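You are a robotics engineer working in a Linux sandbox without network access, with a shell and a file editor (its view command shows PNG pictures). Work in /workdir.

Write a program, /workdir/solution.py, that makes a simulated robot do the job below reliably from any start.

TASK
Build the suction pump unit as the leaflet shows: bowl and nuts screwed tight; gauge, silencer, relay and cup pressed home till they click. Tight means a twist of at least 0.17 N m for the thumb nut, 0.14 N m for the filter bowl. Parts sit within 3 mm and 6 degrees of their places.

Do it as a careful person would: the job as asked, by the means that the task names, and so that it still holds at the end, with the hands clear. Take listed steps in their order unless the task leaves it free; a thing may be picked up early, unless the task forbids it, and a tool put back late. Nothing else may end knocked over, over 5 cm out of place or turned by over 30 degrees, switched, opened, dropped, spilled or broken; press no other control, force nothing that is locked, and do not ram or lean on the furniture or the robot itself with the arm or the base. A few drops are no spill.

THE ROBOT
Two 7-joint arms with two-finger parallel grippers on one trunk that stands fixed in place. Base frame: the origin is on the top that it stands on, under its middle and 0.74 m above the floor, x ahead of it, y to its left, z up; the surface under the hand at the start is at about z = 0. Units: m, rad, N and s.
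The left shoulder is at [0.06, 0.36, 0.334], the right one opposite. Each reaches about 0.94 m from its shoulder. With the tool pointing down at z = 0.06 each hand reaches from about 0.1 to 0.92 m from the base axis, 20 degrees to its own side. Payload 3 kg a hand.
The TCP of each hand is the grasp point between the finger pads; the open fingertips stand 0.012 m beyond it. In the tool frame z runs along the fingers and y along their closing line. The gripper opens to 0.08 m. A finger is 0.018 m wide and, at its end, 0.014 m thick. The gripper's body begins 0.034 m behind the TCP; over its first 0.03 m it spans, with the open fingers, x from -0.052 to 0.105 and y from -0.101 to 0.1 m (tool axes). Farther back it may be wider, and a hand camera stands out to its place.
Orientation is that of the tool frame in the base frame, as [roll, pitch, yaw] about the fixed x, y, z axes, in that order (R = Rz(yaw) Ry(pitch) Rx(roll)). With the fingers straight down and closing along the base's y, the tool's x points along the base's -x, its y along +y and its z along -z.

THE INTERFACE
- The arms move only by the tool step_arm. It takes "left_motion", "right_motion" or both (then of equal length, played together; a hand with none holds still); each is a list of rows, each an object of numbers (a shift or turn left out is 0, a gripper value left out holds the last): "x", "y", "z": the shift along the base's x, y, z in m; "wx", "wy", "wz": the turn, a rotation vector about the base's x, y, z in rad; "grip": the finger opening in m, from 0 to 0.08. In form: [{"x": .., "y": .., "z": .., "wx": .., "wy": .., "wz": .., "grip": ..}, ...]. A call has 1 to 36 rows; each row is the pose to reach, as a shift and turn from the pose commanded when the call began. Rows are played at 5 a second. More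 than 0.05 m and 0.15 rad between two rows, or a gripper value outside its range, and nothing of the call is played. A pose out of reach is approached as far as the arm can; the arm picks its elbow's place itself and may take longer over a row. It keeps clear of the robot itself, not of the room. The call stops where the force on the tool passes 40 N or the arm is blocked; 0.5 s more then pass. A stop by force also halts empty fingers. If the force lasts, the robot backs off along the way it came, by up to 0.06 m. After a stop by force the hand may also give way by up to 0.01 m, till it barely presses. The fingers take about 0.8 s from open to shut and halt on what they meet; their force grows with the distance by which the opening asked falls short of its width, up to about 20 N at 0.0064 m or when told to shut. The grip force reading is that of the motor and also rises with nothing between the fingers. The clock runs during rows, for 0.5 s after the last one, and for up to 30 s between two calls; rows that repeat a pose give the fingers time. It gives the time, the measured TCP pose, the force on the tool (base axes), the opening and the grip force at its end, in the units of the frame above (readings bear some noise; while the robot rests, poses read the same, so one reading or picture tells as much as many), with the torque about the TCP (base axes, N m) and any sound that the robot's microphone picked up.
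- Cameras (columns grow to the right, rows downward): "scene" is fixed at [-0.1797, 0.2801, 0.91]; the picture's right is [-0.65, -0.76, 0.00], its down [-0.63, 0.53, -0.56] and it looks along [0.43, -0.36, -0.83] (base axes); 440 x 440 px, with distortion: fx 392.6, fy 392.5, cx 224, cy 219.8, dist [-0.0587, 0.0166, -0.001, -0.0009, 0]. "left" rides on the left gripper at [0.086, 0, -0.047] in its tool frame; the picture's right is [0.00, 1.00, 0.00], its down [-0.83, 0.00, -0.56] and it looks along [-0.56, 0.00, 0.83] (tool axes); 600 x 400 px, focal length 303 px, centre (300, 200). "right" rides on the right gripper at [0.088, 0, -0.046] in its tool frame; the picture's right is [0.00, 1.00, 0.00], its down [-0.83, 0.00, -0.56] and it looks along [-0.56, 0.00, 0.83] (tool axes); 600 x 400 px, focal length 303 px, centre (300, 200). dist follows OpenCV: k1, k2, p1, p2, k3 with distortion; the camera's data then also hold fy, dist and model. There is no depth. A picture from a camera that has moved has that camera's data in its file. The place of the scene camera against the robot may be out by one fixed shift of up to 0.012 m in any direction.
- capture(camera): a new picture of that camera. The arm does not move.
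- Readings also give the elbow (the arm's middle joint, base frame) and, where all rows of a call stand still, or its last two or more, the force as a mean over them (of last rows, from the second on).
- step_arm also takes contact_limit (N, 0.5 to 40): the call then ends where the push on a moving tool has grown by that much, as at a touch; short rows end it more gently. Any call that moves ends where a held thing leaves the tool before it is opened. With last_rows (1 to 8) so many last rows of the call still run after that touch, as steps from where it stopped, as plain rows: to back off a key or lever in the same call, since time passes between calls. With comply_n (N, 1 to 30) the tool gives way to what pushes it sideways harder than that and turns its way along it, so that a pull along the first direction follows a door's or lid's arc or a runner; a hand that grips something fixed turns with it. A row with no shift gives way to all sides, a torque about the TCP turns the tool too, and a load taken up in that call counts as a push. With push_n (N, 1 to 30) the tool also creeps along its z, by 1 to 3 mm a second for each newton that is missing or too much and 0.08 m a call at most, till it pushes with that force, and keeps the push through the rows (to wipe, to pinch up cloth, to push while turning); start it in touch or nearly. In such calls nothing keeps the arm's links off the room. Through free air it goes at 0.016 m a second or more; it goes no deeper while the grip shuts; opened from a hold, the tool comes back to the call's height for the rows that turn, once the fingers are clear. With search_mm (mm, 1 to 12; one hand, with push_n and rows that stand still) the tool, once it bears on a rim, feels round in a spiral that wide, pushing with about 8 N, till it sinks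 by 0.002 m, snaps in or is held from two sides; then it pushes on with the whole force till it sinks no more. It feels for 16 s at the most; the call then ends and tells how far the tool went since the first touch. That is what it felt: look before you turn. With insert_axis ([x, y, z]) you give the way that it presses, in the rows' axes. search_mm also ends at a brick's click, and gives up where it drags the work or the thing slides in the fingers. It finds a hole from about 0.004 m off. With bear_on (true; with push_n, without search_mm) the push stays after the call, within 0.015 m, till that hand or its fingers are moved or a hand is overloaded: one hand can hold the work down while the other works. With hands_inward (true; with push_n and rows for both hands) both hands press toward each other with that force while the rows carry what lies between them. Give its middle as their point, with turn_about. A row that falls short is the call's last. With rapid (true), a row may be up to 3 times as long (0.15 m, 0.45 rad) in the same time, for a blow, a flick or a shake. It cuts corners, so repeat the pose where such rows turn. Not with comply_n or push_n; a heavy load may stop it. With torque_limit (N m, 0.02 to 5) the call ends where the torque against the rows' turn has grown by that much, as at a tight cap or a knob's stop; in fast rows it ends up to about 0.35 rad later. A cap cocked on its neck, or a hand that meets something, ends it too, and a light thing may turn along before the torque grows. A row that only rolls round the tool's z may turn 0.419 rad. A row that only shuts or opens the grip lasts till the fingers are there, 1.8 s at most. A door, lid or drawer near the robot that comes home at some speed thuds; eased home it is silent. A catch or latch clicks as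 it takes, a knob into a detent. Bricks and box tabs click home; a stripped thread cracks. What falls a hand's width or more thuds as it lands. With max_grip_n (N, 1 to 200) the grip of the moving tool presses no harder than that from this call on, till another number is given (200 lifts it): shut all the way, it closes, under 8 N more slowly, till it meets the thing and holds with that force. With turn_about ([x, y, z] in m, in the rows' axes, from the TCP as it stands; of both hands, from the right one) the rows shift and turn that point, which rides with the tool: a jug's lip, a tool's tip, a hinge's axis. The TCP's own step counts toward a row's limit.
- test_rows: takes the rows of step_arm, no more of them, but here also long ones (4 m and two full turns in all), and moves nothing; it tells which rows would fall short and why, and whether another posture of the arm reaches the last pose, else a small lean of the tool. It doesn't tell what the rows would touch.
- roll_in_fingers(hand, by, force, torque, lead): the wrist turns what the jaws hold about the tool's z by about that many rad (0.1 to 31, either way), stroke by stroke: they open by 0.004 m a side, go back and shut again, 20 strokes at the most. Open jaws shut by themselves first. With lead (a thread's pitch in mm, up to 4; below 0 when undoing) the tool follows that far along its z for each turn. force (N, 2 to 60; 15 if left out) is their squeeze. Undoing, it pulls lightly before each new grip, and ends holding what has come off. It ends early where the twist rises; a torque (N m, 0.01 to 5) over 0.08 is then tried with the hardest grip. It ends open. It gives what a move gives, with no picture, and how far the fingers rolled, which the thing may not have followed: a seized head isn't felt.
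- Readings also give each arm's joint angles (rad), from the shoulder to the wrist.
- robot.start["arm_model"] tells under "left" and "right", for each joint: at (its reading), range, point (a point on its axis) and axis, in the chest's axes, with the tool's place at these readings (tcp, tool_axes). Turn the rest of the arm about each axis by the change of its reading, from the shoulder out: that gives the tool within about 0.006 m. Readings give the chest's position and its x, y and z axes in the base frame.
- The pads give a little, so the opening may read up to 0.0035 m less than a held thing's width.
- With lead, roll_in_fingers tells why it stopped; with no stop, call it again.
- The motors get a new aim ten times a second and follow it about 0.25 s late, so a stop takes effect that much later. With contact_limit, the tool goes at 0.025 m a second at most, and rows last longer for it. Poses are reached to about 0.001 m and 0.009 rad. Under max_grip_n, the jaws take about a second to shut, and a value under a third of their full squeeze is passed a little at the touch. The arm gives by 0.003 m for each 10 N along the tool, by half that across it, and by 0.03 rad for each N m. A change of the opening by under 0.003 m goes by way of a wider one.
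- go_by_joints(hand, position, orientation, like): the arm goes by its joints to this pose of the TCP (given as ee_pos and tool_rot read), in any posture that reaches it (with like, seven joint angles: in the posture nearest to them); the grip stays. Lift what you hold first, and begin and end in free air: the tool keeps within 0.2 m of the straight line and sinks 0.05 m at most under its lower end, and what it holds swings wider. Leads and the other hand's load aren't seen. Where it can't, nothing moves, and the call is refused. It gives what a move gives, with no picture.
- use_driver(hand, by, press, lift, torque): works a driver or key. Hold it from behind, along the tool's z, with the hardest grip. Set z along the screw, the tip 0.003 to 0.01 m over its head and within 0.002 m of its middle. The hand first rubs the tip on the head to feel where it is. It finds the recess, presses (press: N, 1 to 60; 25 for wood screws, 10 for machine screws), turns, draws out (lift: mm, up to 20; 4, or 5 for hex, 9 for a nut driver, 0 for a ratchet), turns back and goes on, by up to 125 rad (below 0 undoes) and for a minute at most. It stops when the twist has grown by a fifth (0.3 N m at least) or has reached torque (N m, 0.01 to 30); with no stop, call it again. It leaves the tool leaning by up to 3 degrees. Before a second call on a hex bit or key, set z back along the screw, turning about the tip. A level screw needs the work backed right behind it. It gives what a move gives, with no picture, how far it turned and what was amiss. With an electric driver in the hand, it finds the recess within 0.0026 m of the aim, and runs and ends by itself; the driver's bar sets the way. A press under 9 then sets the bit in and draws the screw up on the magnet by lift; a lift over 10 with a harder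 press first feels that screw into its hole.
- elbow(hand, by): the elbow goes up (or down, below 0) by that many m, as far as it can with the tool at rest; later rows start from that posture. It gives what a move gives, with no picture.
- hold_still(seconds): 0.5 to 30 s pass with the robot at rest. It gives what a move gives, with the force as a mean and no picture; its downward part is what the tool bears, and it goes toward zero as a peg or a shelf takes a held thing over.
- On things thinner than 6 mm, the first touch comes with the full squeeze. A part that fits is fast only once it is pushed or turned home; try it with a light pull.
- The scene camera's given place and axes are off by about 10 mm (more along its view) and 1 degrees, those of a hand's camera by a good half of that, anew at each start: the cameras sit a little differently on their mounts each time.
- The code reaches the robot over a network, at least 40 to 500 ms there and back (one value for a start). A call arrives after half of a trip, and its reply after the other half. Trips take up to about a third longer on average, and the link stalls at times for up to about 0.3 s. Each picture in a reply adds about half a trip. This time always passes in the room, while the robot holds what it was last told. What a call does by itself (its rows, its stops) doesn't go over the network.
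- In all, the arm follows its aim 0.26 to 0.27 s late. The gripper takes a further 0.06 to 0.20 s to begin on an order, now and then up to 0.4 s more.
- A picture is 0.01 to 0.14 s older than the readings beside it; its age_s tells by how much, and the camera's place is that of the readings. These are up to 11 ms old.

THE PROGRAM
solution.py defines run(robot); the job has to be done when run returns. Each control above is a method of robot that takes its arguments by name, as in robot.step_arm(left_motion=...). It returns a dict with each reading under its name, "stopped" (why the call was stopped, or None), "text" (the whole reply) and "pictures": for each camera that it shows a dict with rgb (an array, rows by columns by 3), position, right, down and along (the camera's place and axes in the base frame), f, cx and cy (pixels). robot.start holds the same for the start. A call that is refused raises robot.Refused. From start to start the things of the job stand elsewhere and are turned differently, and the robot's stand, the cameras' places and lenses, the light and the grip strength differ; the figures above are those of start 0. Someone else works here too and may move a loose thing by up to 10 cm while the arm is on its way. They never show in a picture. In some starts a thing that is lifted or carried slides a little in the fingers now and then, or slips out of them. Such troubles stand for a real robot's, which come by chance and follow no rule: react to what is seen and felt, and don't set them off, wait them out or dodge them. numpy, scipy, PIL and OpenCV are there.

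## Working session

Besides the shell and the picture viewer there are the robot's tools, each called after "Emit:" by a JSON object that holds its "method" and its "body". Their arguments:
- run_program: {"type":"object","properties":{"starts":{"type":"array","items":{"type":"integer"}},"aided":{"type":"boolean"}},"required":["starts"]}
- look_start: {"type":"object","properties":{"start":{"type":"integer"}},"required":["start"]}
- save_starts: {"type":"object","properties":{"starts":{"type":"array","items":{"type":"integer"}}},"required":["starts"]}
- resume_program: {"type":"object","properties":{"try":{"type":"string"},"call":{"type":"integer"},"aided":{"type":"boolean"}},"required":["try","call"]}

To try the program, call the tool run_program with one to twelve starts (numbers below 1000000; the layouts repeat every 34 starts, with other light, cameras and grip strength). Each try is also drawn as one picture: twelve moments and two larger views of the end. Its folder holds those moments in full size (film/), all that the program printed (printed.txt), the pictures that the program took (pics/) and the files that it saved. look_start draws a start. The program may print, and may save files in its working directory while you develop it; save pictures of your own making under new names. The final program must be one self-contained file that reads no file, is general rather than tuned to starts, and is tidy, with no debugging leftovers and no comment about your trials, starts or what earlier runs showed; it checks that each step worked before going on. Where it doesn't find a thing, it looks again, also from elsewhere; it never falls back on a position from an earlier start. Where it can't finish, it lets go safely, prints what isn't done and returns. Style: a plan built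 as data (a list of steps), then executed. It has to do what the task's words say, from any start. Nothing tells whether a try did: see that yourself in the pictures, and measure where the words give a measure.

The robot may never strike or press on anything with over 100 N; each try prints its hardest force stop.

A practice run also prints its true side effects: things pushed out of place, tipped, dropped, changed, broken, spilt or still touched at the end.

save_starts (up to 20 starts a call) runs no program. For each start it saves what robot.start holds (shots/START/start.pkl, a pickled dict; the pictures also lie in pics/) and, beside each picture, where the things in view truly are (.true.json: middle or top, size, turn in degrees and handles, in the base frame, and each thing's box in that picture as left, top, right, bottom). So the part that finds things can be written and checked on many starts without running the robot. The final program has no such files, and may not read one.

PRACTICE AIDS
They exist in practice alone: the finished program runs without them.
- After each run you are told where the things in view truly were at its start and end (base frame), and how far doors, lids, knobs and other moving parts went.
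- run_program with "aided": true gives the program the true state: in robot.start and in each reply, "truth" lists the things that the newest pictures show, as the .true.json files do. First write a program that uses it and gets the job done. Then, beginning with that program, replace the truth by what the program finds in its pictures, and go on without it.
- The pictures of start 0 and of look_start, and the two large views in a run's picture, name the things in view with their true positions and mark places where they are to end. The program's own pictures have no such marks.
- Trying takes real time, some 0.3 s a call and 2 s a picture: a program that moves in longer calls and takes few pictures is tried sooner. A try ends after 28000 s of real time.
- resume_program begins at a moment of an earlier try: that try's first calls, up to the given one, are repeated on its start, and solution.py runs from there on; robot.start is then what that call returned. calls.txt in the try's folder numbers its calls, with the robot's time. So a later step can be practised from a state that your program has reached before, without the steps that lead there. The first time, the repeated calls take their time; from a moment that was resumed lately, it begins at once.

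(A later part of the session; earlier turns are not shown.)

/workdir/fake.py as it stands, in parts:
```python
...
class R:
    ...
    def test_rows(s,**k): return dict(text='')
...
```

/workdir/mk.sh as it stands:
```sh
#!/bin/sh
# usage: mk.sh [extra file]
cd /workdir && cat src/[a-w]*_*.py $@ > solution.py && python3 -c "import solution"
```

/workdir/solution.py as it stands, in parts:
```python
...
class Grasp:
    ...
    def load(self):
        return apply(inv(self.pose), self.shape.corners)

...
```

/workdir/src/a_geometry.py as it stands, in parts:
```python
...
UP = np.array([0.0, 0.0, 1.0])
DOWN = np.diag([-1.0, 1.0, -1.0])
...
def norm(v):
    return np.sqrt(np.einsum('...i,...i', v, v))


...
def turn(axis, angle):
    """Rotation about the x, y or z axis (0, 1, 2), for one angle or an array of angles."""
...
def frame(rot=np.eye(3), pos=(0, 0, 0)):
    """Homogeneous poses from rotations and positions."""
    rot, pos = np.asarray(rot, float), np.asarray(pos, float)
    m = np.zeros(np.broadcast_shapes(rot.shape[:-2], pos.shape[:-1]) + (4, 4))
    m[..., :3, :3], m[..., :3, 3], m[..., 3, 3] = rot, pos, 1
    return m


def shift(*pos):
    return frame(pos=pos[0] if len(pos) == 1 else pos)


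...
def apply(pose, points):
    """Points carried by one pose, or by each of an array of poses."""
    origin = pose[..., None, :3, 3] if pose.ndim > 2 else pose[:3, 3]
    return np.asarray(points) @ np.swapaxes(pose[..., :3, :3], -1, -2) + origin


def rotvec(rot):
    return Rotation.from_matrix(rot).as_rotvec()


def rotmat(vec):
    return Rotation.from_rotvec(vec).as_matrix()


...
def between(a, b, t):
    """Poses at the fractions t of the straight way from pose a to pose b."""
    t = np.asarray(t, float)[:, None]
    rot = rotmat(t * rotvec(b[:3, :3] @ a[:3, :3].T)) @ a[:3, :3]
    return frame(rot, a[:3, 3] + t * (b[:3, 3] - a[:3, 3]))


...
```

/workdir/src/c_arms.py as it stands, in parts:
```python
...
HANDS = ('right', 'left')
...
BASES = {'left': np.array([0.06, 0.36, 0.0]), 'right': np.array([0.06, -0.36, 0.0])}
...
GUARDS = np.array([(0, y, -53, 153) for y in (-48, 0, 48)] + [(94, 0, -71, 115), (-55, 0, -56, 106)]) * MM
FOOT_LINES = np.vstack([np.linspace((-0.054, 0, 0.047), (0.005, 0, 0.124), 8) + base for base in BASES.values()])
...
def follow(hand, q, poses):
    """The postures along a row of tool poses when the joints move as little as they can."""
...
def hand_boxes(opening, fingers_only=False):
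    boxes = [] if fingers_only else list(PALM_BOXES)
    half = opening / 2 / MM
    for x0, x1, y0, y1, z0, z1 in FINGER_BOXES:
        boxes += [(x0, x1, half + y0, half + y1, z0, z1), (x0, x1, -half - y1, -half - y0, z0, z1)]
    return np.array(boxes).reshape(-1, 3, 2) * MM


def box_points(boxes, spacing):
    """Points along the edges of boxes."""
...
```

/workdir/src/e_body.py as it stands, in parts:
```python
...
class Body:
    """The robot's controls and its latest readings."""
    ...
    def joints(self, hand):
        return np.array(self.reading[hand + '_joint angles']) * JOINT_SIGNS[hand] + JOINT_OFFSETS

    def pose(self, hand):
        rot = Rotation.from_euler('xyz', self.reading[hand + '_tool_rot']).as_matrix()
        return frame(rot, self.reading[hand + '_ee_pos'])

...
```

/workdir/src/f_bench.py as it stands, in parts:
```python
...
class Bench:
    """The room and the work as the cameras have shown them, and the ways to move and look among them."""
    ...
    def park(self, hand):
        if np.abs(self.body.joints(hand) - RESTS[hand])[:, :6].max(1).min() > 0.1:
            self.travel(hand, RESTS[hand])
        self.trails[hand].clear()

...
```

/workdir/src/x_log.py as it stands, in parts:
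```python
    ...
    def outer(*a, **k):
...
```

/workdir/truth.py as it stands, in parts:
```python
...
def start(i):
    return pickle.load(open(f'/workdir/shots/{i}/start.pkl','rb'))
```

```bash
cd /workdir && cat t45.py t46.py; sed -n '/^def run/,$p' keep/021_start15/solution.py | tail -50; python3 -c "
import pickle
for s in (15,21):
    d=pickle.load(open(f'keep/021_start{s}/out.pkl','rb'));print(len(d));print(d[0]);print(d[5])"
```

```text
from dev import *
O=load('keep/021_start15/out.pkl')+load('keep/021_start21/out.pkl');R=[]
for o in O:
    t=o['test']['text'];m=re.search(r'short: row ([\d, ]+) \((.*)',t)
    ob=FEET if o['ob']=='feet' else POLE
    if not m: k=35
    else:
        rows=[int(x) for x in m[1].split(',')]
        if 35 not in rows: k=35
        else:
            k=35
            while k-1 in rows: k-=1
            k-=1
    if k<3: continue
    why=m[2][:40] if m else 'ok'
    P=o['line'][min(k,34)]
    B=hand_boxes(o['o']);groups=dict(palm=B[:2],bump=B[2:3],cam=B[3:5],fing=B[5:])
    g={n:ob.distance(apply(P,box_points(b,.004))).min()*1e3 for n,b in groups.items()}
    g['wrist']=ob.distance(apply(P,box_points(np.reshape(WRIST_BOXES,(-1,3,2))*MM,.01))).min()*1e3
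    R.append((o['ob'],o['hand'],min(g,key=g.get),o['phi'],o['lean'],k,g,why))
for r in sorted(R,key=lambda r:r[:4]):
    if 'joint' in r[7]: continue
    print(r[0],r[1][0],r[2],'phi %.1f l%.1f k%d'%r[3:6],' '.join('%s%.0f'%(n[0],v) for n,v in r[6].items()),end=' | ')
from dev import *
from scipy.optimize import least_squares
O=load('keep/021_start15/out.pkl')+load('keep/021_start21/out.pkl');D=[]
for o in O:
    t=o['test']['text'];m=re.search(r'short: row ([\d, ]+) \((.*)',t)
    if o['ob']!='feet' or not m: continue
    rows=[int(x) for x in m[1].split(',')]
    if 35 not in rows: continue
    k=35
    while k-1 in rows: k-=1
    if k<5 or k!=rows[0] or 'meet' not in m[2]: continue
    s=float(re.search(r'short by ([\d.]+) m',m[2])[1]);P=o['line'][k-1];d=unit((P[:3,3]-o['centre'])*[1,1,0])
    D.append((shift(s*d-o['centre'])@P,o,s))
print(len(D),Counter(d[2] for d in D))
B=hand_boxes(.03);G=[box_points(b,.005) for b in (B[:2],B[2:3],B[3:4],B[4:5])]
PT=[[apply(P,g)*1e3 for g in G] for P,o,s in D]
def sd(p,x):
    x0,a,b,h,r,tp=x[:6]
    q=np.c_[np.abs(p[:,0]-x0)-a+r,np.abs(p[:,1])-b+r]
    d2=norm(np.maximum(q,0))+np.minimum(q.max(1),0)-r+tp*p[:,2]/100
    w=np.c_[d2,p[:,2]-h];return norm(np.maximum(w,0))+np.minimum(w.max(1),0)
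def res(x): return np.array([min(sd(p,x).min()-m for p,m in zip(P,[25,*x[6:]])) for P in PT])
r=least_squares(res,[-40,115,85,140,50,5,25,20,20],loss='soft_l1',f_scale=1.5);print(r.x);e=res(r.x);print(np.percentile(e,[0,5,25,50,75,95,100]))
for (P,o,s),v,pt in zip(D,e,PT):
    if abs(v)>4: print(o['hand'],'%.1f l%.1f %.1f'%(o['phi'],o['lean'],v),[round(sd(p,r.x).min()) for p in pt])
PS=np.array([P for P,o,s in D]);PS[:,:3,3]*=1e3
tt=np.linspace(-1,1,21)
def seg(p,a,b):
    t=np.clip(((p-a)@(b-a))/((b-a)@(b-a)+1e-9),0,1);return norm(p-a-t[...,None]*(b-a))
def parts(x):
    x1,z1,x2,z2,dr,L,zc,rh,xc,zc2,rc,xb,zb,rb,x3,z3=x
    pts=np.vstack([np.c_[0*tt,L*tt,zc+0*tt],[xc,0,zc2],[xb,0,zb]]);rad=np.r_[np.full(21,rh),rc,rb]
    W=apply(PS,pts)
    d=np.minimum(seg(W,np.array([x1,0,z1]),np.array([x2,0,z2])),seg(W,np.array([x3,0,z3]),np.array([0,0,300]))+dr)-rad
    return d
def res2(x): return parts(x).min(1)
rng=np.random.default_rng(0);best=[]
x0=np.array([-60,50,-10,60,20,60,-60,140,90,-54,130,-35,-60,120,0,120.])
for k in range(1):
    r=least_squares(lambda x:np.r_[res2(x),(x-x0)*.01],x0+rng.normal(0,15,16),loss='soft_l1',f_scale=1.)
    best.append((r.cost,r.x))
best.sort(key=first)
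for c,x in best[:3]: print(round(c,1),x.round(),np.percentile(res2(x),[0,5,25,50,75,95,100]).round(1))
def parts(x):
    x1,z1,x2,z2,L,zc,rh,xc,zc2,rc,xb,zb,rb=x
    pts=np.vstack([np.c_[0*tt,L*tt,zc+0*tt][::10],[xc,0,zc2],[xb,0,zb]]);rad=np.r_[np.full(3,rh),rc,rb]
    return seg(apply(PS,pts),np.array([x1,0,z1]),np.array([x2,0,z2]))-rad
x0=np.array([-57,50,5,121,47,-54,153,95,-70,113,-50,-55,110.])
r=least_squares(lambda x:np.r_[res2(x),(x-x0)*.03],x0,loss='soft_l1',f_scale=2.)
print(r.x.round(),np.percentile(res2(r.x),[0,5,25,50,75,95,100]).round(1))
def run(robot):
    fitter, left = Fitter(robot, [step.part for step in PLAN]), list(PLAN)
    try:
        fitter.bench.survey()
        while left:
            fitter.carry_out(left[0])
            left.pop(0)
    except Trouble as trouble:
        print(f'Stopped: {trouble}. Not done: ' + ', '.join(step.part for step in left))
    for tidy in (fitter.set_down, partial(fitter.bench.park, 'left'), partial(fitter.bench.park, 'right')):
        try:
            tidy()
        except Trouble as trouble:
            print(f'While clearing the hands: {trouble}.')
    if not left:
        print('The pump unit is built.')


def run(robot):
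    import pickle, time
    b=Body(robot);OUT=[];T0=time.time()
    bench=Bench(b,[]);bench.wall=-.53
    rng=np.random.default_rng(int(robot.start['pictures']['scene']['rgb'].sum())%100000)
    for h in ('left','right'): bench.park(h)
    for n in range(400):
        if time.time()-T0>200: break
        hand,centre,span,ob=[('right',BASES['right'],(-1.7,1.9),FEET),('right',BASES['right'],(-1.7,1.9),FEET),('left',BASES['right'],(0,1.7),FEET),('left',np.zeros(3),(-.5,1.6),POLE)][n%4]
        phi=rng.uniform(*span);d=np.array([np.cos(phi),np.sin(phi),0]);lean=rng.choice([0,.3,.6,.9]);yaw=rng.choice([rng.uniform(-np.pi,np.pi),phi,phi+np.pi])
        rot=rotmat(lean*np.cross(d,UP))@turn(2,yaw)@DOWN
        if rot[:,2]@d>0.01: rot=rotmat(-lean*np.cross(d,UP))@turn(2,yaw)@DOWN
        o=float(rng.choice([.002,.03,.06]));z=rng.uniform(.014,.05)
        pts=box_points(hand_boxes(o),.01)
        rs=np.arange(.35,.05,-.002);Ps=frame(rot,centre+np.outer(rs,d)+z*UP)
        gaps=ob.distance(apply(Ps,pts)).min(1);k=np.flatnonzero(gaps<.05)
        if not len(k) or k[0]+34>len(Ps): continue
        Ps=Ps[k[0]:k[0]+34];S=b.pose(hand);line=[shift(.08*d+.1*UP)@Ps[0]]+list(Ps)
        rows=[dict(zip(('x','y','z','wx','wy','wz'),np.r_[P[:3,3]-S[:3,3],rotvec(P[:3,:3]@S[:3,:3].T)].tolist()),grip=o) for P in line]
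        try: t=robot.test_rows(**{hand+'_motion':rows})
        except robot.Refused as e: t=dict(text='REFUSED '+str(e))
        OUT.append(dict(hand=hand,centre=centre,ob=ob.name,phi=phi,lean=lean,yaw=yaw,o=o,line=np.array(line),q=b.joints(hand),test={k:v for k,v in t.items() if k not in('pictures','truth')}))
    pickle.dump(OUT,open('out.pkl','wb'));print(len(OUT))
133
{'hand': 'right', 'centre': array([ 0.06, -0.36,  0.  ]), 'ob': 'feet', 'phi': -1.4979944585895084, 'lean': np.float64(0.3), 'yaw': np.float64(0.4938705678713182), 'o': 0.002, 'line': array([[[-0.88183253, -0.47107253, -0.02149542,  0.0816758 ],
        [-0.45583025,  0.83985037,  0.29473741, -0.65721063],
        [-0.12078976,  0.2697073 , -0.95533649,  0.14679767],
        [ 0.        ,  0.        ,  0.        ,  1.        ]],

       [[-0.88183253, -0.47107253, -0.02149542,  0.07585679],
        [-0.45583025,  0.83985037,  0.29473741, -0.57742254],
        [-0.12078976,  0.2697073 , -0.95533649,  0.04679767],
        [ 0.        ,  0.        ,  0.        ,  1.        ]],

       [[-0.88183253, -0.47107253, -0.02149542,  0.07571132],
        [-0.45583025,  0.83985037,  0.29473741, -0.57542784],
        [-0.12078976,  0.2697073 , -0.95533649,  0.04679767],
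        [ 0.        ,  0.        ,  0.        ,  1.        ]],

       [[-0.88183253, -0.47107253, -0.02149542,  0.07556584],
        [-0.45583025,  0.83985037,  0.29473741, -0.57343314],
        [-0.12078976,  0.2697073 , -0.95533649,  0.04679767],
        [ 0.        ,  0.        ,  0.        ,  1.        ]],

       [[-0.88183253, -0.47107253, -0.02149542,  0.07542037],
        [-0.45583025,  0.83985037,  0.29473741, -0.57143844],
        [-0.12078976,  0.2697073 , -0.95533649,  0.04679767],
        [ 0.        ,  0.        ,  0.        ,  1.        ]],

       [[-0.88183253, -0.47107253, -0.02149542,  0.07527489],
        [-0.45583025,  0.83985037,  0.29473741, -0.56944373],
        [-0.12078976,  0.2697073 , -0.95533649,  0.04679767],
        [ 0.        ,  0.        ,  0.        ,  1.        ]],

       [[-0.88183253, -0.47107253, -0.02149542,  0.07512942],
        [-0.45583025,  0.83985037,  0.29473741, -0.56744903],
        [-0.12078976,  0.2697073 , -0.95533649,  0.04679767],
        [ 0.        ,  0.        ,  0.        ,  1.        ]],

       [[-0.88183253, -0.47107253, -0.02149542,  0.07498394],
        [-0.45583025,  0.83985037,  0.29473741, -0.56545433],
        [-0.12078976,  0.2697073 , -0.95533649,  0.04679767],
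        [ 0.        ,  0.        ,  0.        ,  1.        ]],

       [[-0.88183253, -0.47107253, -0.02149542,  0.07483847],
        [-0.45583025,  0.83985037,  0.29473741, -0.56345963],
        [-0.12078976,  0.2697073 , -0.95533649,  0.04679767],
        [ 0.        ,  0.        ,  0.        ,  1.        ]],

       [[-0.88183253, -0.47107253, -0.02149542,  0.07469299],
        [-0.45583025,  0.83985037,  0.29473741, -0.56146493],
        [-0.12078976,  0.2697073 , -0.95533649,  0.04679767],
        [ 0.        ,  0.        ,  0.        ,  1.        ]],

       [[-0.88183253, -0.47107253, -0.02149542,  0.07454752],
        [-0.45583025,  0.83985037,  0.29473741, -0.55947022],
        [-0.12078976,  0.2697073 , -0.95533649,  0.04679767],
        [ 0.        ,  0.        ,  0.        ,  1.        ]],

       [[-0.88183253, -0.47107253, -0.02149542,  0.07440204],
        [-0.45583025,  0.83985037,  0.29473741, -0.55747552],
        [-0.12078976,  0.2697073 , -0.95533649,  0.04679767],
        [ 0.        ,  0.        ,  0.        ,  1.        ]],

       [[-0.88183253, -0.47107253, -0.02149542,  0.07425656],
        [-0.45583025,  0.83985037,  0.29473741, -0.55548082],
        [-0.12078976,  0.2697073 , -0.95533649,  0.04679767],
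        [ 0.        ,  0.        ,  0.        ,  1.        ]],

       [[-0.88183253, -0.47107253, -0.02149542,  0.07411109],
        [-0.45583025,  0.83985037,  0.29473741, -0.55348612],
        [-0.12078976,  0.2697073 , -0.95533649,  0.04679767],
        [ 0.        ,  0.        ,  0.        ,  1.        ]],

       [[-0.88183253, -0.47107253, -0.02149542,  0.07396561],
        [-0.45583025,  0.83985037,  0.29473741, -0.55149141],
        [-0.12078976,  0.2697073 , -0.95533649,  0.04679767],
        [ 0.        ,  0.        ,  0.        ,  1.        ]],

       [[-0.88183253, -0.47107253, -0.02149542,  0.07382014],
        [-0.45583025,  0.83985037,  0.29473741, -0.54949671],
        [-0.12078976,  0.2697073 , -0.95533649,  0.04679767],
        [ 0.        ,  0.        ,  0.        ,  1.        ]],

       [[-0.88183253, -0.47107253, -0.02149542,  0.07367466],
        [-0.45583025,  0.83985037,  0.29473741, -0.54750201],
        [-0.12078976,  0.2697073 , -0.95533649,  0.04679767],
        [ 0.        ,  0.        ,  0.        ,  1.        ]],

       [[-0.88183253, -0.47107253, -0.02149542,  0.07352919],
        [-0.45583025,  0.83985037,  0.29473741, -0.54550731],
        [-0.12078976,  0.2697073 , -0.95533649,  0.04679767],
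        [ 0.        ,  0.        ,  0.        ,  1.        ]],

       [[-0.88183253, -0.47107253, -0.02149542,  0.07338371],
        [-0.45583025,  0.83985037,  0.29473741, -0.54351261],
        [-0.12078976,  0.2697073 , -0.95533649,  0.04679767],
        [ 0.        ,  0.        ,  0.        ,  1.        ]],

       [[-0.88183253, -0.47107253, -0.02149542,  0.07323824],
        [-0.45583025,  0.83985037,  0.29473741, -0.5415179 ],
        [-0.12078976,  0.2697073 , -0.95533649,  0.04679767],
        [ 0.        ,  0.        ,  0.        ,  1.        ]],

       [[-0.88183253, -0.47107253, -0.02149542,  0.07309276],
        [-0.45583025,  0.83985037,  0.29473741, -0.5395232 ],
        [-0.12078976,  0.2697073 , -0.95533649,  0.04679767],
        [ 0.        ,  0.        ,  0.        ,  1.        ]],

       [[-0.88183253, -0.47107253, -0.02149542,  0.07294729],
        [-0.45583025,  0.83985037,  0.29473741, -0.5375285 ],
        [-0.12078976,  0.2697073 , -0.95533649,  0.04679767],
        [ 0.        ,  0.        ,  0.        ,  1.        ]],

       [[-0.88183253, -0.47107253, -0.02149542,  0.07280181],
        [-0.45583025,  0.83985037,  0.29473741, -0.5355338 ],
        [-0.12078976,  0.2697073 , -0.95533649,  0.04679767],
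        [ 0.        ,  0.        ,  0.        ,  1.        ]],

       [[-0.88183253, -0.47107253, -0.02149542,  0.07265634],
        [-0.45583025,  0.83985037,  0.29473741, -0.53353909],
        [-0.12078976,  0.2697073 , -0.95533649,  0.04679767],
        [ 0.        ,  0.        ,  0.        ,  1.        ]],

       [[-0.88183253, -0.47107253, -0.02149542,  0.07251086],
        [-0.45583025,  0.83985037,  0.29473741, -0.53154439],
        [-0.12078976,  0.2697073 , -0.95533649,  0.04679767],
        [ 0.        ,  0.        ,  0.        ,  1.        ]],

       [[-0.88183253, -0.47107253, -0.02149542,  0.07236539],
        [-0.45583025,  0.83985037,  0.29473741, -0.52954969],
        [-0.12078976,  0.2697073 , -0.95533649,  0.04679767],
        [ 0.        ,  0.        ,  0.        ,  1.        ]],

       [[-0.88183253, -0.47107253, -0.02149542,  0.07221991],
        [-0.45583025,  0.83985037,  0.29473741, -0.52755499],
        [-0.12078976,  0.2697073 , -0.95533649,  0.04679767],
        [ 0.        ,  0.        ,  0.        ,  1.        ]],

       [[-0.88183253, -0.47107253, -0.02149542,  0.07207444],
        [-0.45583025,  0.83985037,  0.29473741, -0.52556028],
        [-0.12078976,  0.2697073 , -0.95533649,  0.04679767],
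        [ 0.        ,  0.        ,  0.        ,  1.        ]],

       [[-0.88183253, -0.47107253, -0.02149542,  0.07192896],
        [-0.45583025,  0.83985037,  0.29473741, -0.52356558],
        [-0.12078976,  0.2697073 , -0.95533649,  0.04679767],
        [ 0.        ,  0.        ,  0.        ,  1.        ]],

       [[-0.88183253, -0.47107253, -0.02149542,  0.07178349],
        [-0.45583025,  0.83985037,  0.29473741, -0.52157088],
        [-0.12078976,  0.2697073 , -0.95533649,  0.04679767],
        [ 0.        ,  0.        ,  0.        ,  1.        ]],

       [[-0.88183253, -0.47107253, -0.02149542,  0.07163801],
        [-0.45583025,  0.83985037,  0.29473741, -0.51957618],
        [-0.12078976,  0.2697073 , -0.95533649,  0.04679767],
        [ 0.        ,  0.        ,  0.        ,  1.        ]],

       [[-0.88183253, -0.47107253, -0.02149542,  0.07149254],
        [-0.45583025,  0.83985037,  0.29473741, -0.51758148],
        [-0.12078976,  0.2697073 , -0.95533649,  0.04679767],
        [ 0.        ,  0.        ,  0.        ,  1.        ]],

       [[-0.88183253, -0.47107253, -0.02149542,  0.07134706],
        [-0.45583025,  0.83985037,  0.29473741, -0.51558677],
        [-0.12078976,  0.2697073 , -0.95533649,  0.04679767],
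        [ 0.        ,  0.        ,  0.        ,  1.        ]],

       [[-0.88183253, -0.47107253, -0.02149542,  0.07120159],
        [-0.45583025,  0.83985037,  0.29473741, -0.51359207],
        [-0.12078976,  0.2697073 , -0.95533649,  0.04679767],
        [ 0.        ,  0.        ,  0.        ,  1.        ]],

       [[-0.88183253, -0.47107253, -0.02149542,  0.07105611],
        [-0.45583025,  0.83985037,  0.29473741, -0.51159737],
        [-0.12078976,  0.2697073 , -0.95533649,  0.04679767],
        [ 0.        ,  0.        ,  0.        ,  1.        ]]]), 'q': array([ 0.003     , -0.597     , -0.003     , -1.997     ,  0.        ,
< truncated lines 290-897 >
...-01, -5.99202796e-01,
         -3.01864103e-01],
        [-7.83326910e-01,  4.02423874e-16, -6.21609968e-01,
          2.50518986e-02],
        [ 0.00000000e+00,  0.00000000e+00,  0.00000000e+00,
          1.00000000e+00]],

       [[ 4.00375500e-01,  7.64946013e-01, -5.04536476e-01,
          1.07662986e-01],
        [ 4.75498067e-01, -6.44094401e-01, -5.99202796e-01,
         -3.03393995e-01],
        [-7.83326910e-01,  4.02423874e-16, -6.21609968e-01,
          2.50518986e-02],
        [ 0.00000000e+00,  0.00000000e+00,  0.00000000e+00,
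          1.00000000e+00]],

       [[ 4.00375500e-01,  7.64946013e-01, -5.04536476e-01,
          1.06374797e-01],
        [ 4.75498067e-01, -6.44094401e-01, -5.99202796e-01,
         -3.04923887e-01],
        [-7.83326910e-01,  4.02423874e-16, -6.21609968e-01,
          2.50518986e-02],
        [ 0.00000000e+00,  0.00000000e+00,  0.00000000e+00,
          1.00000000e+00]]]), 'q': array([-0.003     , -0.6       ,  0.003     , -2.        ,  0.002     ,
        1.49759265,  0.003     ]), 'test': {'stopped': None, 'text': "right hand would fall short: row 1, 2, 3, 4, 5, 6, 7, 8, 9, 10, 11, 12, 13, 14, 15, 16, 17, 18, 19, 20, 21, 22, 23, 24, 25, 26, 27, 28, 29, 30, 31, 32, 33, 34, 35 (row 1: the arm would meet the robot's body; short by 0.067 m and 0.279 rad; no clear posture reaches the last pose from here)", 'right hand would fall short': "row 1, 2, 3, 4, 5, 6, 7, 8, 9, 10, 11, 12, 13, 14, 15, 16, 17, 18, 19, 20, 21, 22, 23, 24, 25, 26, 27, 28, 29, 30, 31, 32, 33, 34, 35 (row 1: the arm would meet the robot's body; short by 0.067 m and 0.279 rad; no clear posture reaches the last pose from here)"}}
{'hand': 'right', 'centre': array([ 0.06, -0.36,  0.  ]), 'ob': 'feet', 'phi': -0.1755253691450891, 'lean': np.float64(0.3), 'yaw': np.float64(-0.1755253691450891), 'o': 0.03, 'line': array([[[-9.40657679e-01,  1.74625458e-01, -2.90979519e-01,
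          3.41605591e-01],
        [ 1.66826072e-01,  9.84634932e-01,  5.16053516e-02,
         -4.09942881e-01],
        [ 2.95520207e-01,  8.76098260e-18, -9.55336489e-01,
          1.34186621e-01],
        [ 0.00000000e+00,  0.00000000e+00,  0.00000000e+00,
          1.00000000e+00]],

       [[-9.40657679e-01,  1.74625458e-01, -2.90979519e-01,
          2.62834796e-01],
        [ 1.66826072e-01,  9.84634932e-01,  5.16053516e-02,
         -3.95972844e-01],
        [ 2.95520207e-01,  8.76098260e-18, -9.55336489e-01,
          3.41866213e-02],
        [ 0.00000000e+00,  0.00000000e+00,  0.00000000e+00,
          1.00000000e+00]],

       [[-9.40657679e-01,  1.74625458e-01, -2.90979519e-01,
          2.60865526e-01],
        [ 1.66826072e-01,  9.84634932e-01,  5.16053516e-02,
         -3.95623594e-01],
        [ 2.95520207e-01,  8.76098260e-18, -9.55336489e-01,
          3.41866213e-02],
        [ 0.00000000e+00,  0.00000000e+00,  0.00000000e+00,
          1.00000000e+00]],

       [[-9.40657679e-01,  1.74625458e-01, -2.90979519e-01,
          2.58896256e-01],
        [ 1.66826072e-01,  9.84634932e-01,  5.16053516e-02,
         -3.95274343e-01],
        [ 2.95520207e-01,  8.76098260e-18, -9.55336489e-01,
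          3.41866213e-02],
        [ 0.00000000e+00,  0.00000000e+00,  0.00000000e+00,
          1.00000000e+00]],

       [[-9.40657679e-01,  1.74625458e-01, -2.90979519e-01,
          2.56926986e-01],
        [ 1.66826072e-01,  9.84634932e-01,  5.16053516e-02,
         -3.94925092e-01],
        [ 2.95520207e-01,  8.76098260e-18, -9.55336489e-01,
          3.41866213e-02],
        [ 0.00000000e+00,  0.00000000e+00,  0.00000000e+00,
          1.00000000e+00]],

       [[-9.40657679e-01,  1.74625458e-01, -2.90979519e-01,
          2.54957717e-01],
        [ 1.66826072e-01,  9.84634932e-01,  5.16053516e-02,
         -3.94575841e-01],
        [ 2.95520207e-01,  8.76098260e-18, -9.55336489e-01,
          3.41866213e-02],
        [ 0.00000000e+00,  0.00000000e+00,  0.00000000e+00,
          1.00000000e+00]],

       [[-9.40657679e-01,  1.74625458e-01, -2.90979519e-01,
          2.52988447e-01],
        [ 1.66826072e-01,  9.84634932e-01,  5.16053516e-02,
         -3.94226590e-01],
        [ 2.95520207e-01,  8.76098260e-18, -9.55336489e-01,
          3.41866213e-02],
        [ 0.00000000e+00,  0.00000000e+00,  0.00000000e+00,
          1.00000000e+00]],

       [[-9.40657679e-01,  1.74625458e-01, -2.90979519e-01,
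          2.51019177e-01],
        [ 1.66826072e-01,  9.84634932e-01,  5.16053516e-02,
         -3.93877339e-01],
        [ 2.95520207e-01,  8.76098260e-18, -9.55336489e-01,
          3.41866213e-02],
        [ 0.00000000e+00,  0.00000000e+00,  0.00000000e+00,
          1.00000000e+00]],

       [[-9.40657679e-01,  1.74625458e-01, -2.90979519e-01,
          2.49049907e-01],
        [ 1.66826072e-01,  9.84634932e-01,  5.16053516e-02,
         -3.93528088e-01],
        [ 2.95520207e-01,  8.76098260e-18, -9.55336489e-01,
          3.41866213e-02],
        [ 0.00000000e+00,  0.00000000e+00,  0.00000000e+00,
          1.00000000e+00]],

       [[-9.40657679e-01,  1.74625458e-01, -2.90979519e-01,
          2.47080637e-01],
        [ 1.66826072e-01,  9.84634932e-01,  5.16053516e-02,
         -3.93178837e-01],
        [ 2.95520207e-01,  8.76098260e-18, -9.55336489e-01,
          3.41866213e-02],
        [ 0.00000000e+00,  0.00000000e+00,  0.00000000e+00,
          1.00000000e+00]],

       [[-9.40657679e-01,  1.74625458e-01, -2.90979519e-01,
          2.45111367e-01],
        [ 1.66826072e-01,  9.84634932e-01,  5.16053516e-02,
         -3.92829586e-01],
        [ 2.95520207e-01,  8.76098260e-18, -9.55336489e-01,
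          3.41866213e-02],
        [ 0.00000000e+00,  0.00000000e+00,  0.00000000e+00,
          1.00000000e+00]],

       [[-9.40657679e-01,  1.74625458e-01, -2.90979519e-01,
          2.43142097e-01],
        [ 1.66826072e-01,  9.84634932e-01,  5.16053516e-02,
         -3.92480335e-01],
        [ 2.95520207e-01,  8.76098260e-18, -9.55336489e-01,
          3.41866213e-02],
        [ 0.00000000e+00,  0.00000000e+00,  0.00000000e+00,
          1.00000000e+00]],

       [[-9.40657679e-01,  1.74625458e-01, -2.90979519e-01,
          2.41172827e-01],
        [ 1.66826072e-01,  9.84634932e-01,  5.16053516e-02,
         -3.92131084e-01],
        [ 2.95520207e-01,  8.76098260e-18, -9.55336489e-01,
          3.41866213e-02],
        [ 0.00000000e+00,  0.00000000e+00,  0.00000000e+00,
          1.00000000e+00]],

       [[-9.40657679e-01,  1.74625458e-01, -2.90979519e-01,
          2.39203558e-01],
        [ 1.66826072e-01,  9.84634932e-01,  5.16053516e-02,
         -3.91781833e-01],
        [ 2.95520207e-01,  8.76098260e-18, -9.55336489e-01,
          3.41866213e-02],
        [ 0.00000000e+00,  0.00000000e+00,  0.00000000e+00,
          1.00000000e+00]],

       [[-9.40657679e-01,  1.74625458e-01, -2.90979519e-01,
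          2.37234288e-01],
        [ 1.66826072e-01,  9.84634932e-01,  5.16053516e-02,
         -3.91432583e-01],
        [ 2.95520207e-01,  8.76098260e-18, -9.55336489e-01,
          3.41866213e-02],
        [ 0.00000000e+00,  0.00000000e+00,  0.00000000e+00,
          1.00000000e+00]],

       [[-9.40657679e-01,  1.74625458e-01, -2.90979519e-01,
          2.35265018e-01],
        [ 1.66826072e-01,  9.84634932e-01,  5.16053516e-02,
         -3.91083332e-01],
        [ 2.95520207e-01,  8.76098260e-18, -9.55336489e-01,
          3.41866213e-02],
        [ 0.00000000e+00,  0.00000000e+00,  0.00000000e+00,
          1.00000000e+00]],

       [[-9.40657679e-01,  1.74625458e-01, -2.90979519e-01,
          2.33295748e-01],
        [ 1.66826072e-01,  9.84634932e-01,  5.16053516e-02,
         -3.90734081e-01],
        [ 2.95520207e-01,  8.76098260e-18, -9.55336489e-01,
          3.41866213e-02],
        [ 0.00000000e+00,  0.00000000e+00,  0.00000000e+00,
          1.00000000e+00]],

       [[-9.40657679e-01,  1.74625458e-01, -2.90979519e-01,
          2.31326478e-01],
        [ 1.66826072e-01,  9.84634932e-01,  5.16053516e-02,
         -3.90384830e-01],
        [ 2.95520207e-01,  8.76098260e-18, -9.55336489e-01,
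          3.41866213e-02],
        [ 0.00000000e+00,  0.00000000e+00,  0.00000000e+00,
          1.00000000e+00]],

       [[-9.40657679e-01,  1.74625458e-01, -2.90979519e-01,
          2.29357208e-01],
        [ 1.66826072e-01,  9.84634932e-01,  5.16053516e-02,
         -3.90035579e-01],
        [ 2.95520207e-01,  8.76098260e-18, -9.55336489e-01,
          3.41866213e-02],
        [ 0.00000000e+00,  0.00000000e+00,  0.00000000e+00,
          1.00000000e+00]],

       [[-9.40657679e-01,  1.74625458e-01, -2.90979519e-01,
          2.27387938e-01],
        [ 1.66826072e-01,  9.84634932e-01,  5.16053516e-02,
         -3.89686328e-01],
        [ 2.95520207e-01,  8.76098260e-18, -9.55336489e-01,
          3.41866213e-02],
        [ 0.00000000e+00,  0.00000000e+00,  0.00000000e+00,
          1.00000000e+00]],

       [[-9.40657679e-01,  1.74625458e-01, -2.90979519e-01,
          2.25418669e-01],
        [ 1.66826072e-01,  9.84634932e-01,  5.16053516e-02,
         -3.89337077e-01],
        [ 2.95520207e-01,  8.76098260e-18, -9.55336489e-01,
          3.41866213e-02],
        [ 0.00000000e+00,  0.00000000e+00,  0.00000000e+00,
          1.00000000e+00]],

       [[-9.40657679e-01,  1.74625458e-01, -2.90979519e-01,
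          2.23449399e-01],
        [ 1.66826072e-01,  9.84634932e-01,  5.16053516e-02,
         -3.88987826e-01],
        [ 2.95520207e-01,  8.76098260e-18, -9.55336489e-01,
          3.41866213e-02],
        [ 0.00000000e+00,  0.00000000e+00,  0.00000000e+00,
          1.00000000e+00]],

       [[-9.40657679e-01,  1.74625458e-01, -2.90979519e-01,
          2.21480129e-01],
        [ 1.66826072e-01,  9.84634932e-01,  5.16053516e-02,
         -3.88638575e-01],
        [ 2.95520207e-01,  8.76098260e-18, -9.55336489e-01,
          3.41866213e-02],
        [ 0.00000000e+00,  0.00000000e+00,  0.00000000e+00,
          1.00000000e+00]],

       [[-9.40657679e-01,  1.74625458e-01, -2.90979519e-01,
          2.19510859e-01],
        [ 1.66826072e-01,  9.84634932e-01,  5.16053516e-02,
         -3.88289324e-01],
        [ 2.95520207e-01,  8.76098260e-18, -9.55336489e-01,
          3.41866213e-02],
        [ 0.00000000e+00,  0.00000000e+00,  0.00000000e+00,
          1.00000000e+00]],

       [[-9.40657679e-01,  1.74625458e-01, -2.90979519e-01,
          2.17541589e-01],
        [ 1.66826072e-01,  9.84634932e-01,  5.16053516e-02,
         -3.87940073e-01],
        [ 2.95520207e-01,  8.76098260e-18, -9.55336489e-01,
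          3.41866213e-02],
        [ 0.00000000e+00,  0.00000000e+00,  0.00000000e+00,
          1.00000000e+00]],

       [[-9.40657679e-01,  1.74625458e-01, -2.90979519e-01,
          2.15572319e-01],
        [ 1.66826072e-01,  9.84634932e-01,  5.16053516e-02,
         -3.87590822e-01],
        [ 2.95520207e-01,  8.76098260e-18, -9.55336489e-01,
          3.41866213e-02],
        [ 0.00000000e+00,  0.00000000e+00,  0.00000000e+00,
          1.00000000e+00]],

       [[-9.40657679e-01,  1.74625458e-01, -2.90979519e-01,
          2.13603049e-01],
        [ 1.66826072e-01,  9.84634932e-01,  5.16053516e-02,
         -3.87241572e-01],
        [ 2.95520207e-01,  8.76098260e-18, -9.55336489e-01,
          3.41866213e-02],
        [ 0.00000000e+00,  0.00000000e+00,  0.00000000e+00,
          1.00000000e+00]],

       [[-9.40657679e-01,  1.74625458e-01, -2.90979519e-01,
          2.11633780e-01],
        [ 1.66826072e-01,  9.84634932e-01,  5.16053516e-02,
         -3.86892321e-01],
        [ 2.95520207e-01,  8.76098260e-18, -9.55336489e-01,
          3.41866213e-02],
        [ 0.00000000e+00,  0.00000000e+00,  0.00000000e+00,
          1.00000000e+00]],

       [[-9.40657679e-01,  1.74625458e-01, -2.90979519e-01,
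          2.09664510e-01],
        [ 1.66826072e-01,  9.84634932e-01,  5.16053516e-02,
         -3.86543070e-01],
        [ 2.95520207e-01,  8.76098260e-18, -9.55336489e-01,
          3.41866213e-02],
        [ 0.00000000e+00,  0.00000000e+00,  0.00000000e+00,
          1.00000000e+00]],

       [[-9.40657679e-01,  1.74625458e-01, -2.90979519e-01,
          2.07695240e-01],
        [ 1.66826072e-01,  9.84634932e-01,  5.16053516e-02,
         -3.86193819e-01],
        [ 2.95520207e-01,  8.76098260e-18, -9.55336489e-01,
          3.41866213e-02],
        [ 0.00000000e+00,  0.00000000e+00,  0.00000000e+00,
          1.00000000e+00]],

       [[-9.40657679e-01,  1.74625458e-01, -2.90979519e-01,
          2.05725970e-01],
        [ 1.66826072e-01,  9.84634932e-01,  5.16053516e-02,
         -3.85844568e-01],
        [ 2.95520207e-01,  8.76098260e-18, -9.55336489e-01,
          3.41866213e-02],
        [ 0.00000000e+00,  0.00000000e+00,  0.00000000e+00,
          1.00000000e+00]],

       [[-9.40657679e-01,  1.74625458e-01, -2.90979519e-01,
          2.03756700e-01],
        [ 1.66826072e-01,  9.84634932e-01,  5.16053516e-02,
         -3.85495317e-01],
        [ 2.95520207e-01,  8.76098260e-18, -9.55336489e-01,
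          3.41866213e-02],
        [ 0.00000000e+00,  0.00000000e+00,  0.00000000e+00,
          1.00000000e+00]],

       [[-9.40657679e-01,  1.74625458e-01, -2.90979519e-01,
          2.01787430e-01],
        [ 1.66826072e-01,  9.84634932e-01,  5.16053516e-02,
         -3.85146066e-01],
        [ 2.95520207e-01,  8.76098260e-18, -9.55336489e-01,
          3.41866213e-02],
        [ 0.00000000e+00,  0.00000000e+00,  0.00000000e+00,
          1.00000000e+00]],

       [[-9.40657679e-01,  1.74625458e-01, -2.90979519e-01,
          1.99818160e-01],
        [ 1.66826072e-01,  9.84634932e-01,  5.16053516e-02,
         -3.84796815e-01],
        [ 2.95520207e-01,  8.76098260e-18, -9.55336489e-01,
          3.41866213e-02],
        [ 0.00000000e+00,  0.00000000e+00,  0.00000000e+00,
          1.00000000e+00]],

       [[-9.40657679e-01,  1.74625458e-01, -2.90979519e-01,
          1.97848890e-01],
        [ 1.66826072e-01,  9.84634932e-01,  5.16053516e-02,
         -3.84447564e-01],
        [ 2.95520207e-01,  8.76098260e-18, -9.55336489e-01,
          3.41866213e-02],
        [ 0.00000000e+00,  0.00000000e+00,  0.00000000e+00,
          1.00000000e+00]]]), 'q': array([-0.003     , -0.6       ,  0.003     , -2.        ,  0.002     ,
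        1.49759265,  0.003     ]), 'test': {'stopped': None, 'text': "right hand would fall short: row 15, 16, 17, 18, 19, 20, 21, 22, 23, 24, 25, 26, 27, 28, 29, 30, 31, 32, 33, 34, 35 (row 15: the arm would meet the robot's body; short by 0.004 m and 0.0 rad; no clear posture reaches the last pose from here; it does with the tool turned by [0.087, 0.524, 0.0] rad about the base axes)", 'right hand would fall short': "row 15, 16, 17, 18, 19, 20, 21, 22, 23, 24, 25, 26, 27, 28, 29, 30, 31, 32, 33, 34, 35 (row 15: the arm would meet the robot's body; short by 0.004 m and 0.0 rad; no clear posture reaches the last pose from here; it does with the tool turned by [0.087, 0.524, 0.0] rad about the base axes)"}}
```

```bash
cd /workdir && cat > src/x_exp9.py <<'EOF'


def run(robot):
    import pickle, time
    b=Body(robot);OUT=[];T0=time.time()
    bench=Bench(b,[]);bench.wall=-.53
    rng=np.random.default_rng(int(robot.start['pictures']['scene']['rgb'].sum())%100000)
    for h in ('left','right'): bench.park(h)
    S={h:b.pose(h) for h in HANDS};pts=box_points(hand_boxes(.03),.02);n=0
    while time.time()-T0<330:
        n+=1
        hand,foot,span=[('right','right',(-1.6,1.9)),('left','right',(-.3,2.)),('right','right',(-1.6,1.9)),('right','left',(-2.2,0.)),('left','left',(-2.2,0.))][n%5]
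        centre=BASES[foot];phi=rng.uniform(*span);d=np.array([np.cos(phi),np.sin(phi),0]);lean=rng.choice([0,rng.uniform(0,1.15),rng.uniform(.5,1.15)]);yaw=rng.uniform(-np.pi,np.pi)
        a=phi+rng.normal(0,.8);e=np.array([np.cos(a),np.sin(a),0])
        rot=rotmat(lean*np.cross(UP,e))@turn(2,yaw)@DOWN
        z=rng.uniform(.006,.04) if lean else rng.uniform(.01,.11)
        if (pts@rot[2]).min()+z<-.012 : n-=1;continue
        rs=np.arange(.35,.03,-.0015);Ps=frame(rot,centre+np.outer(rs,d)+z*UP)
        guard=(norm(apply(Ps,GUARDS[:,:3])[:,:,None]-FOOT_LINES).min(2)-GUARDS[:,3]).min(1);k=np.flatnonzero(guard<0)
        if not len(k) or k[0]+12>len(Ps) or k[0]<16: continue
        Ps=Ps[k[0]-16:k[0]+12];line=[shift(.1*d+.15*UP)@Ps[0]]+list(Ps)
        q=follow(hand,b.joints(hand),np.vstack([between(S[hand],line[0],np.linspace(.1,1,10)),between(line[0],line[1],[.33,.67,1])]))
        if not np.nan_to_num(np.minimum(q-b.limits[hand][0],b.limits[hand][1]-q),nan=-1).min()>-.25: continue
        rows=[dict(zip(('x','y','z','wx','wy','wz'),np.r_[P[:3,3]-S[hand][:3,3],rotvec(P[:3,:3]@S[hand][:3,:3].T)].tolist()),grip=.03) for P in line]
        try: t=robot.test_rows(**{hand+'_motion':rows})['text']
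        except robot.Refused as e: t='REFUSED '+str(e)
        OUT.append(dict(hand=hand,foot=foot,phi=phi,lean=lean,line=np.array(line),q=q[-1],text=t))
    pickle.dump(OUT,open('out.pkl','wb'));print(len(OUT))
EOF
./mk.sh src/x_exp9.py
```

```text
(no output)
```

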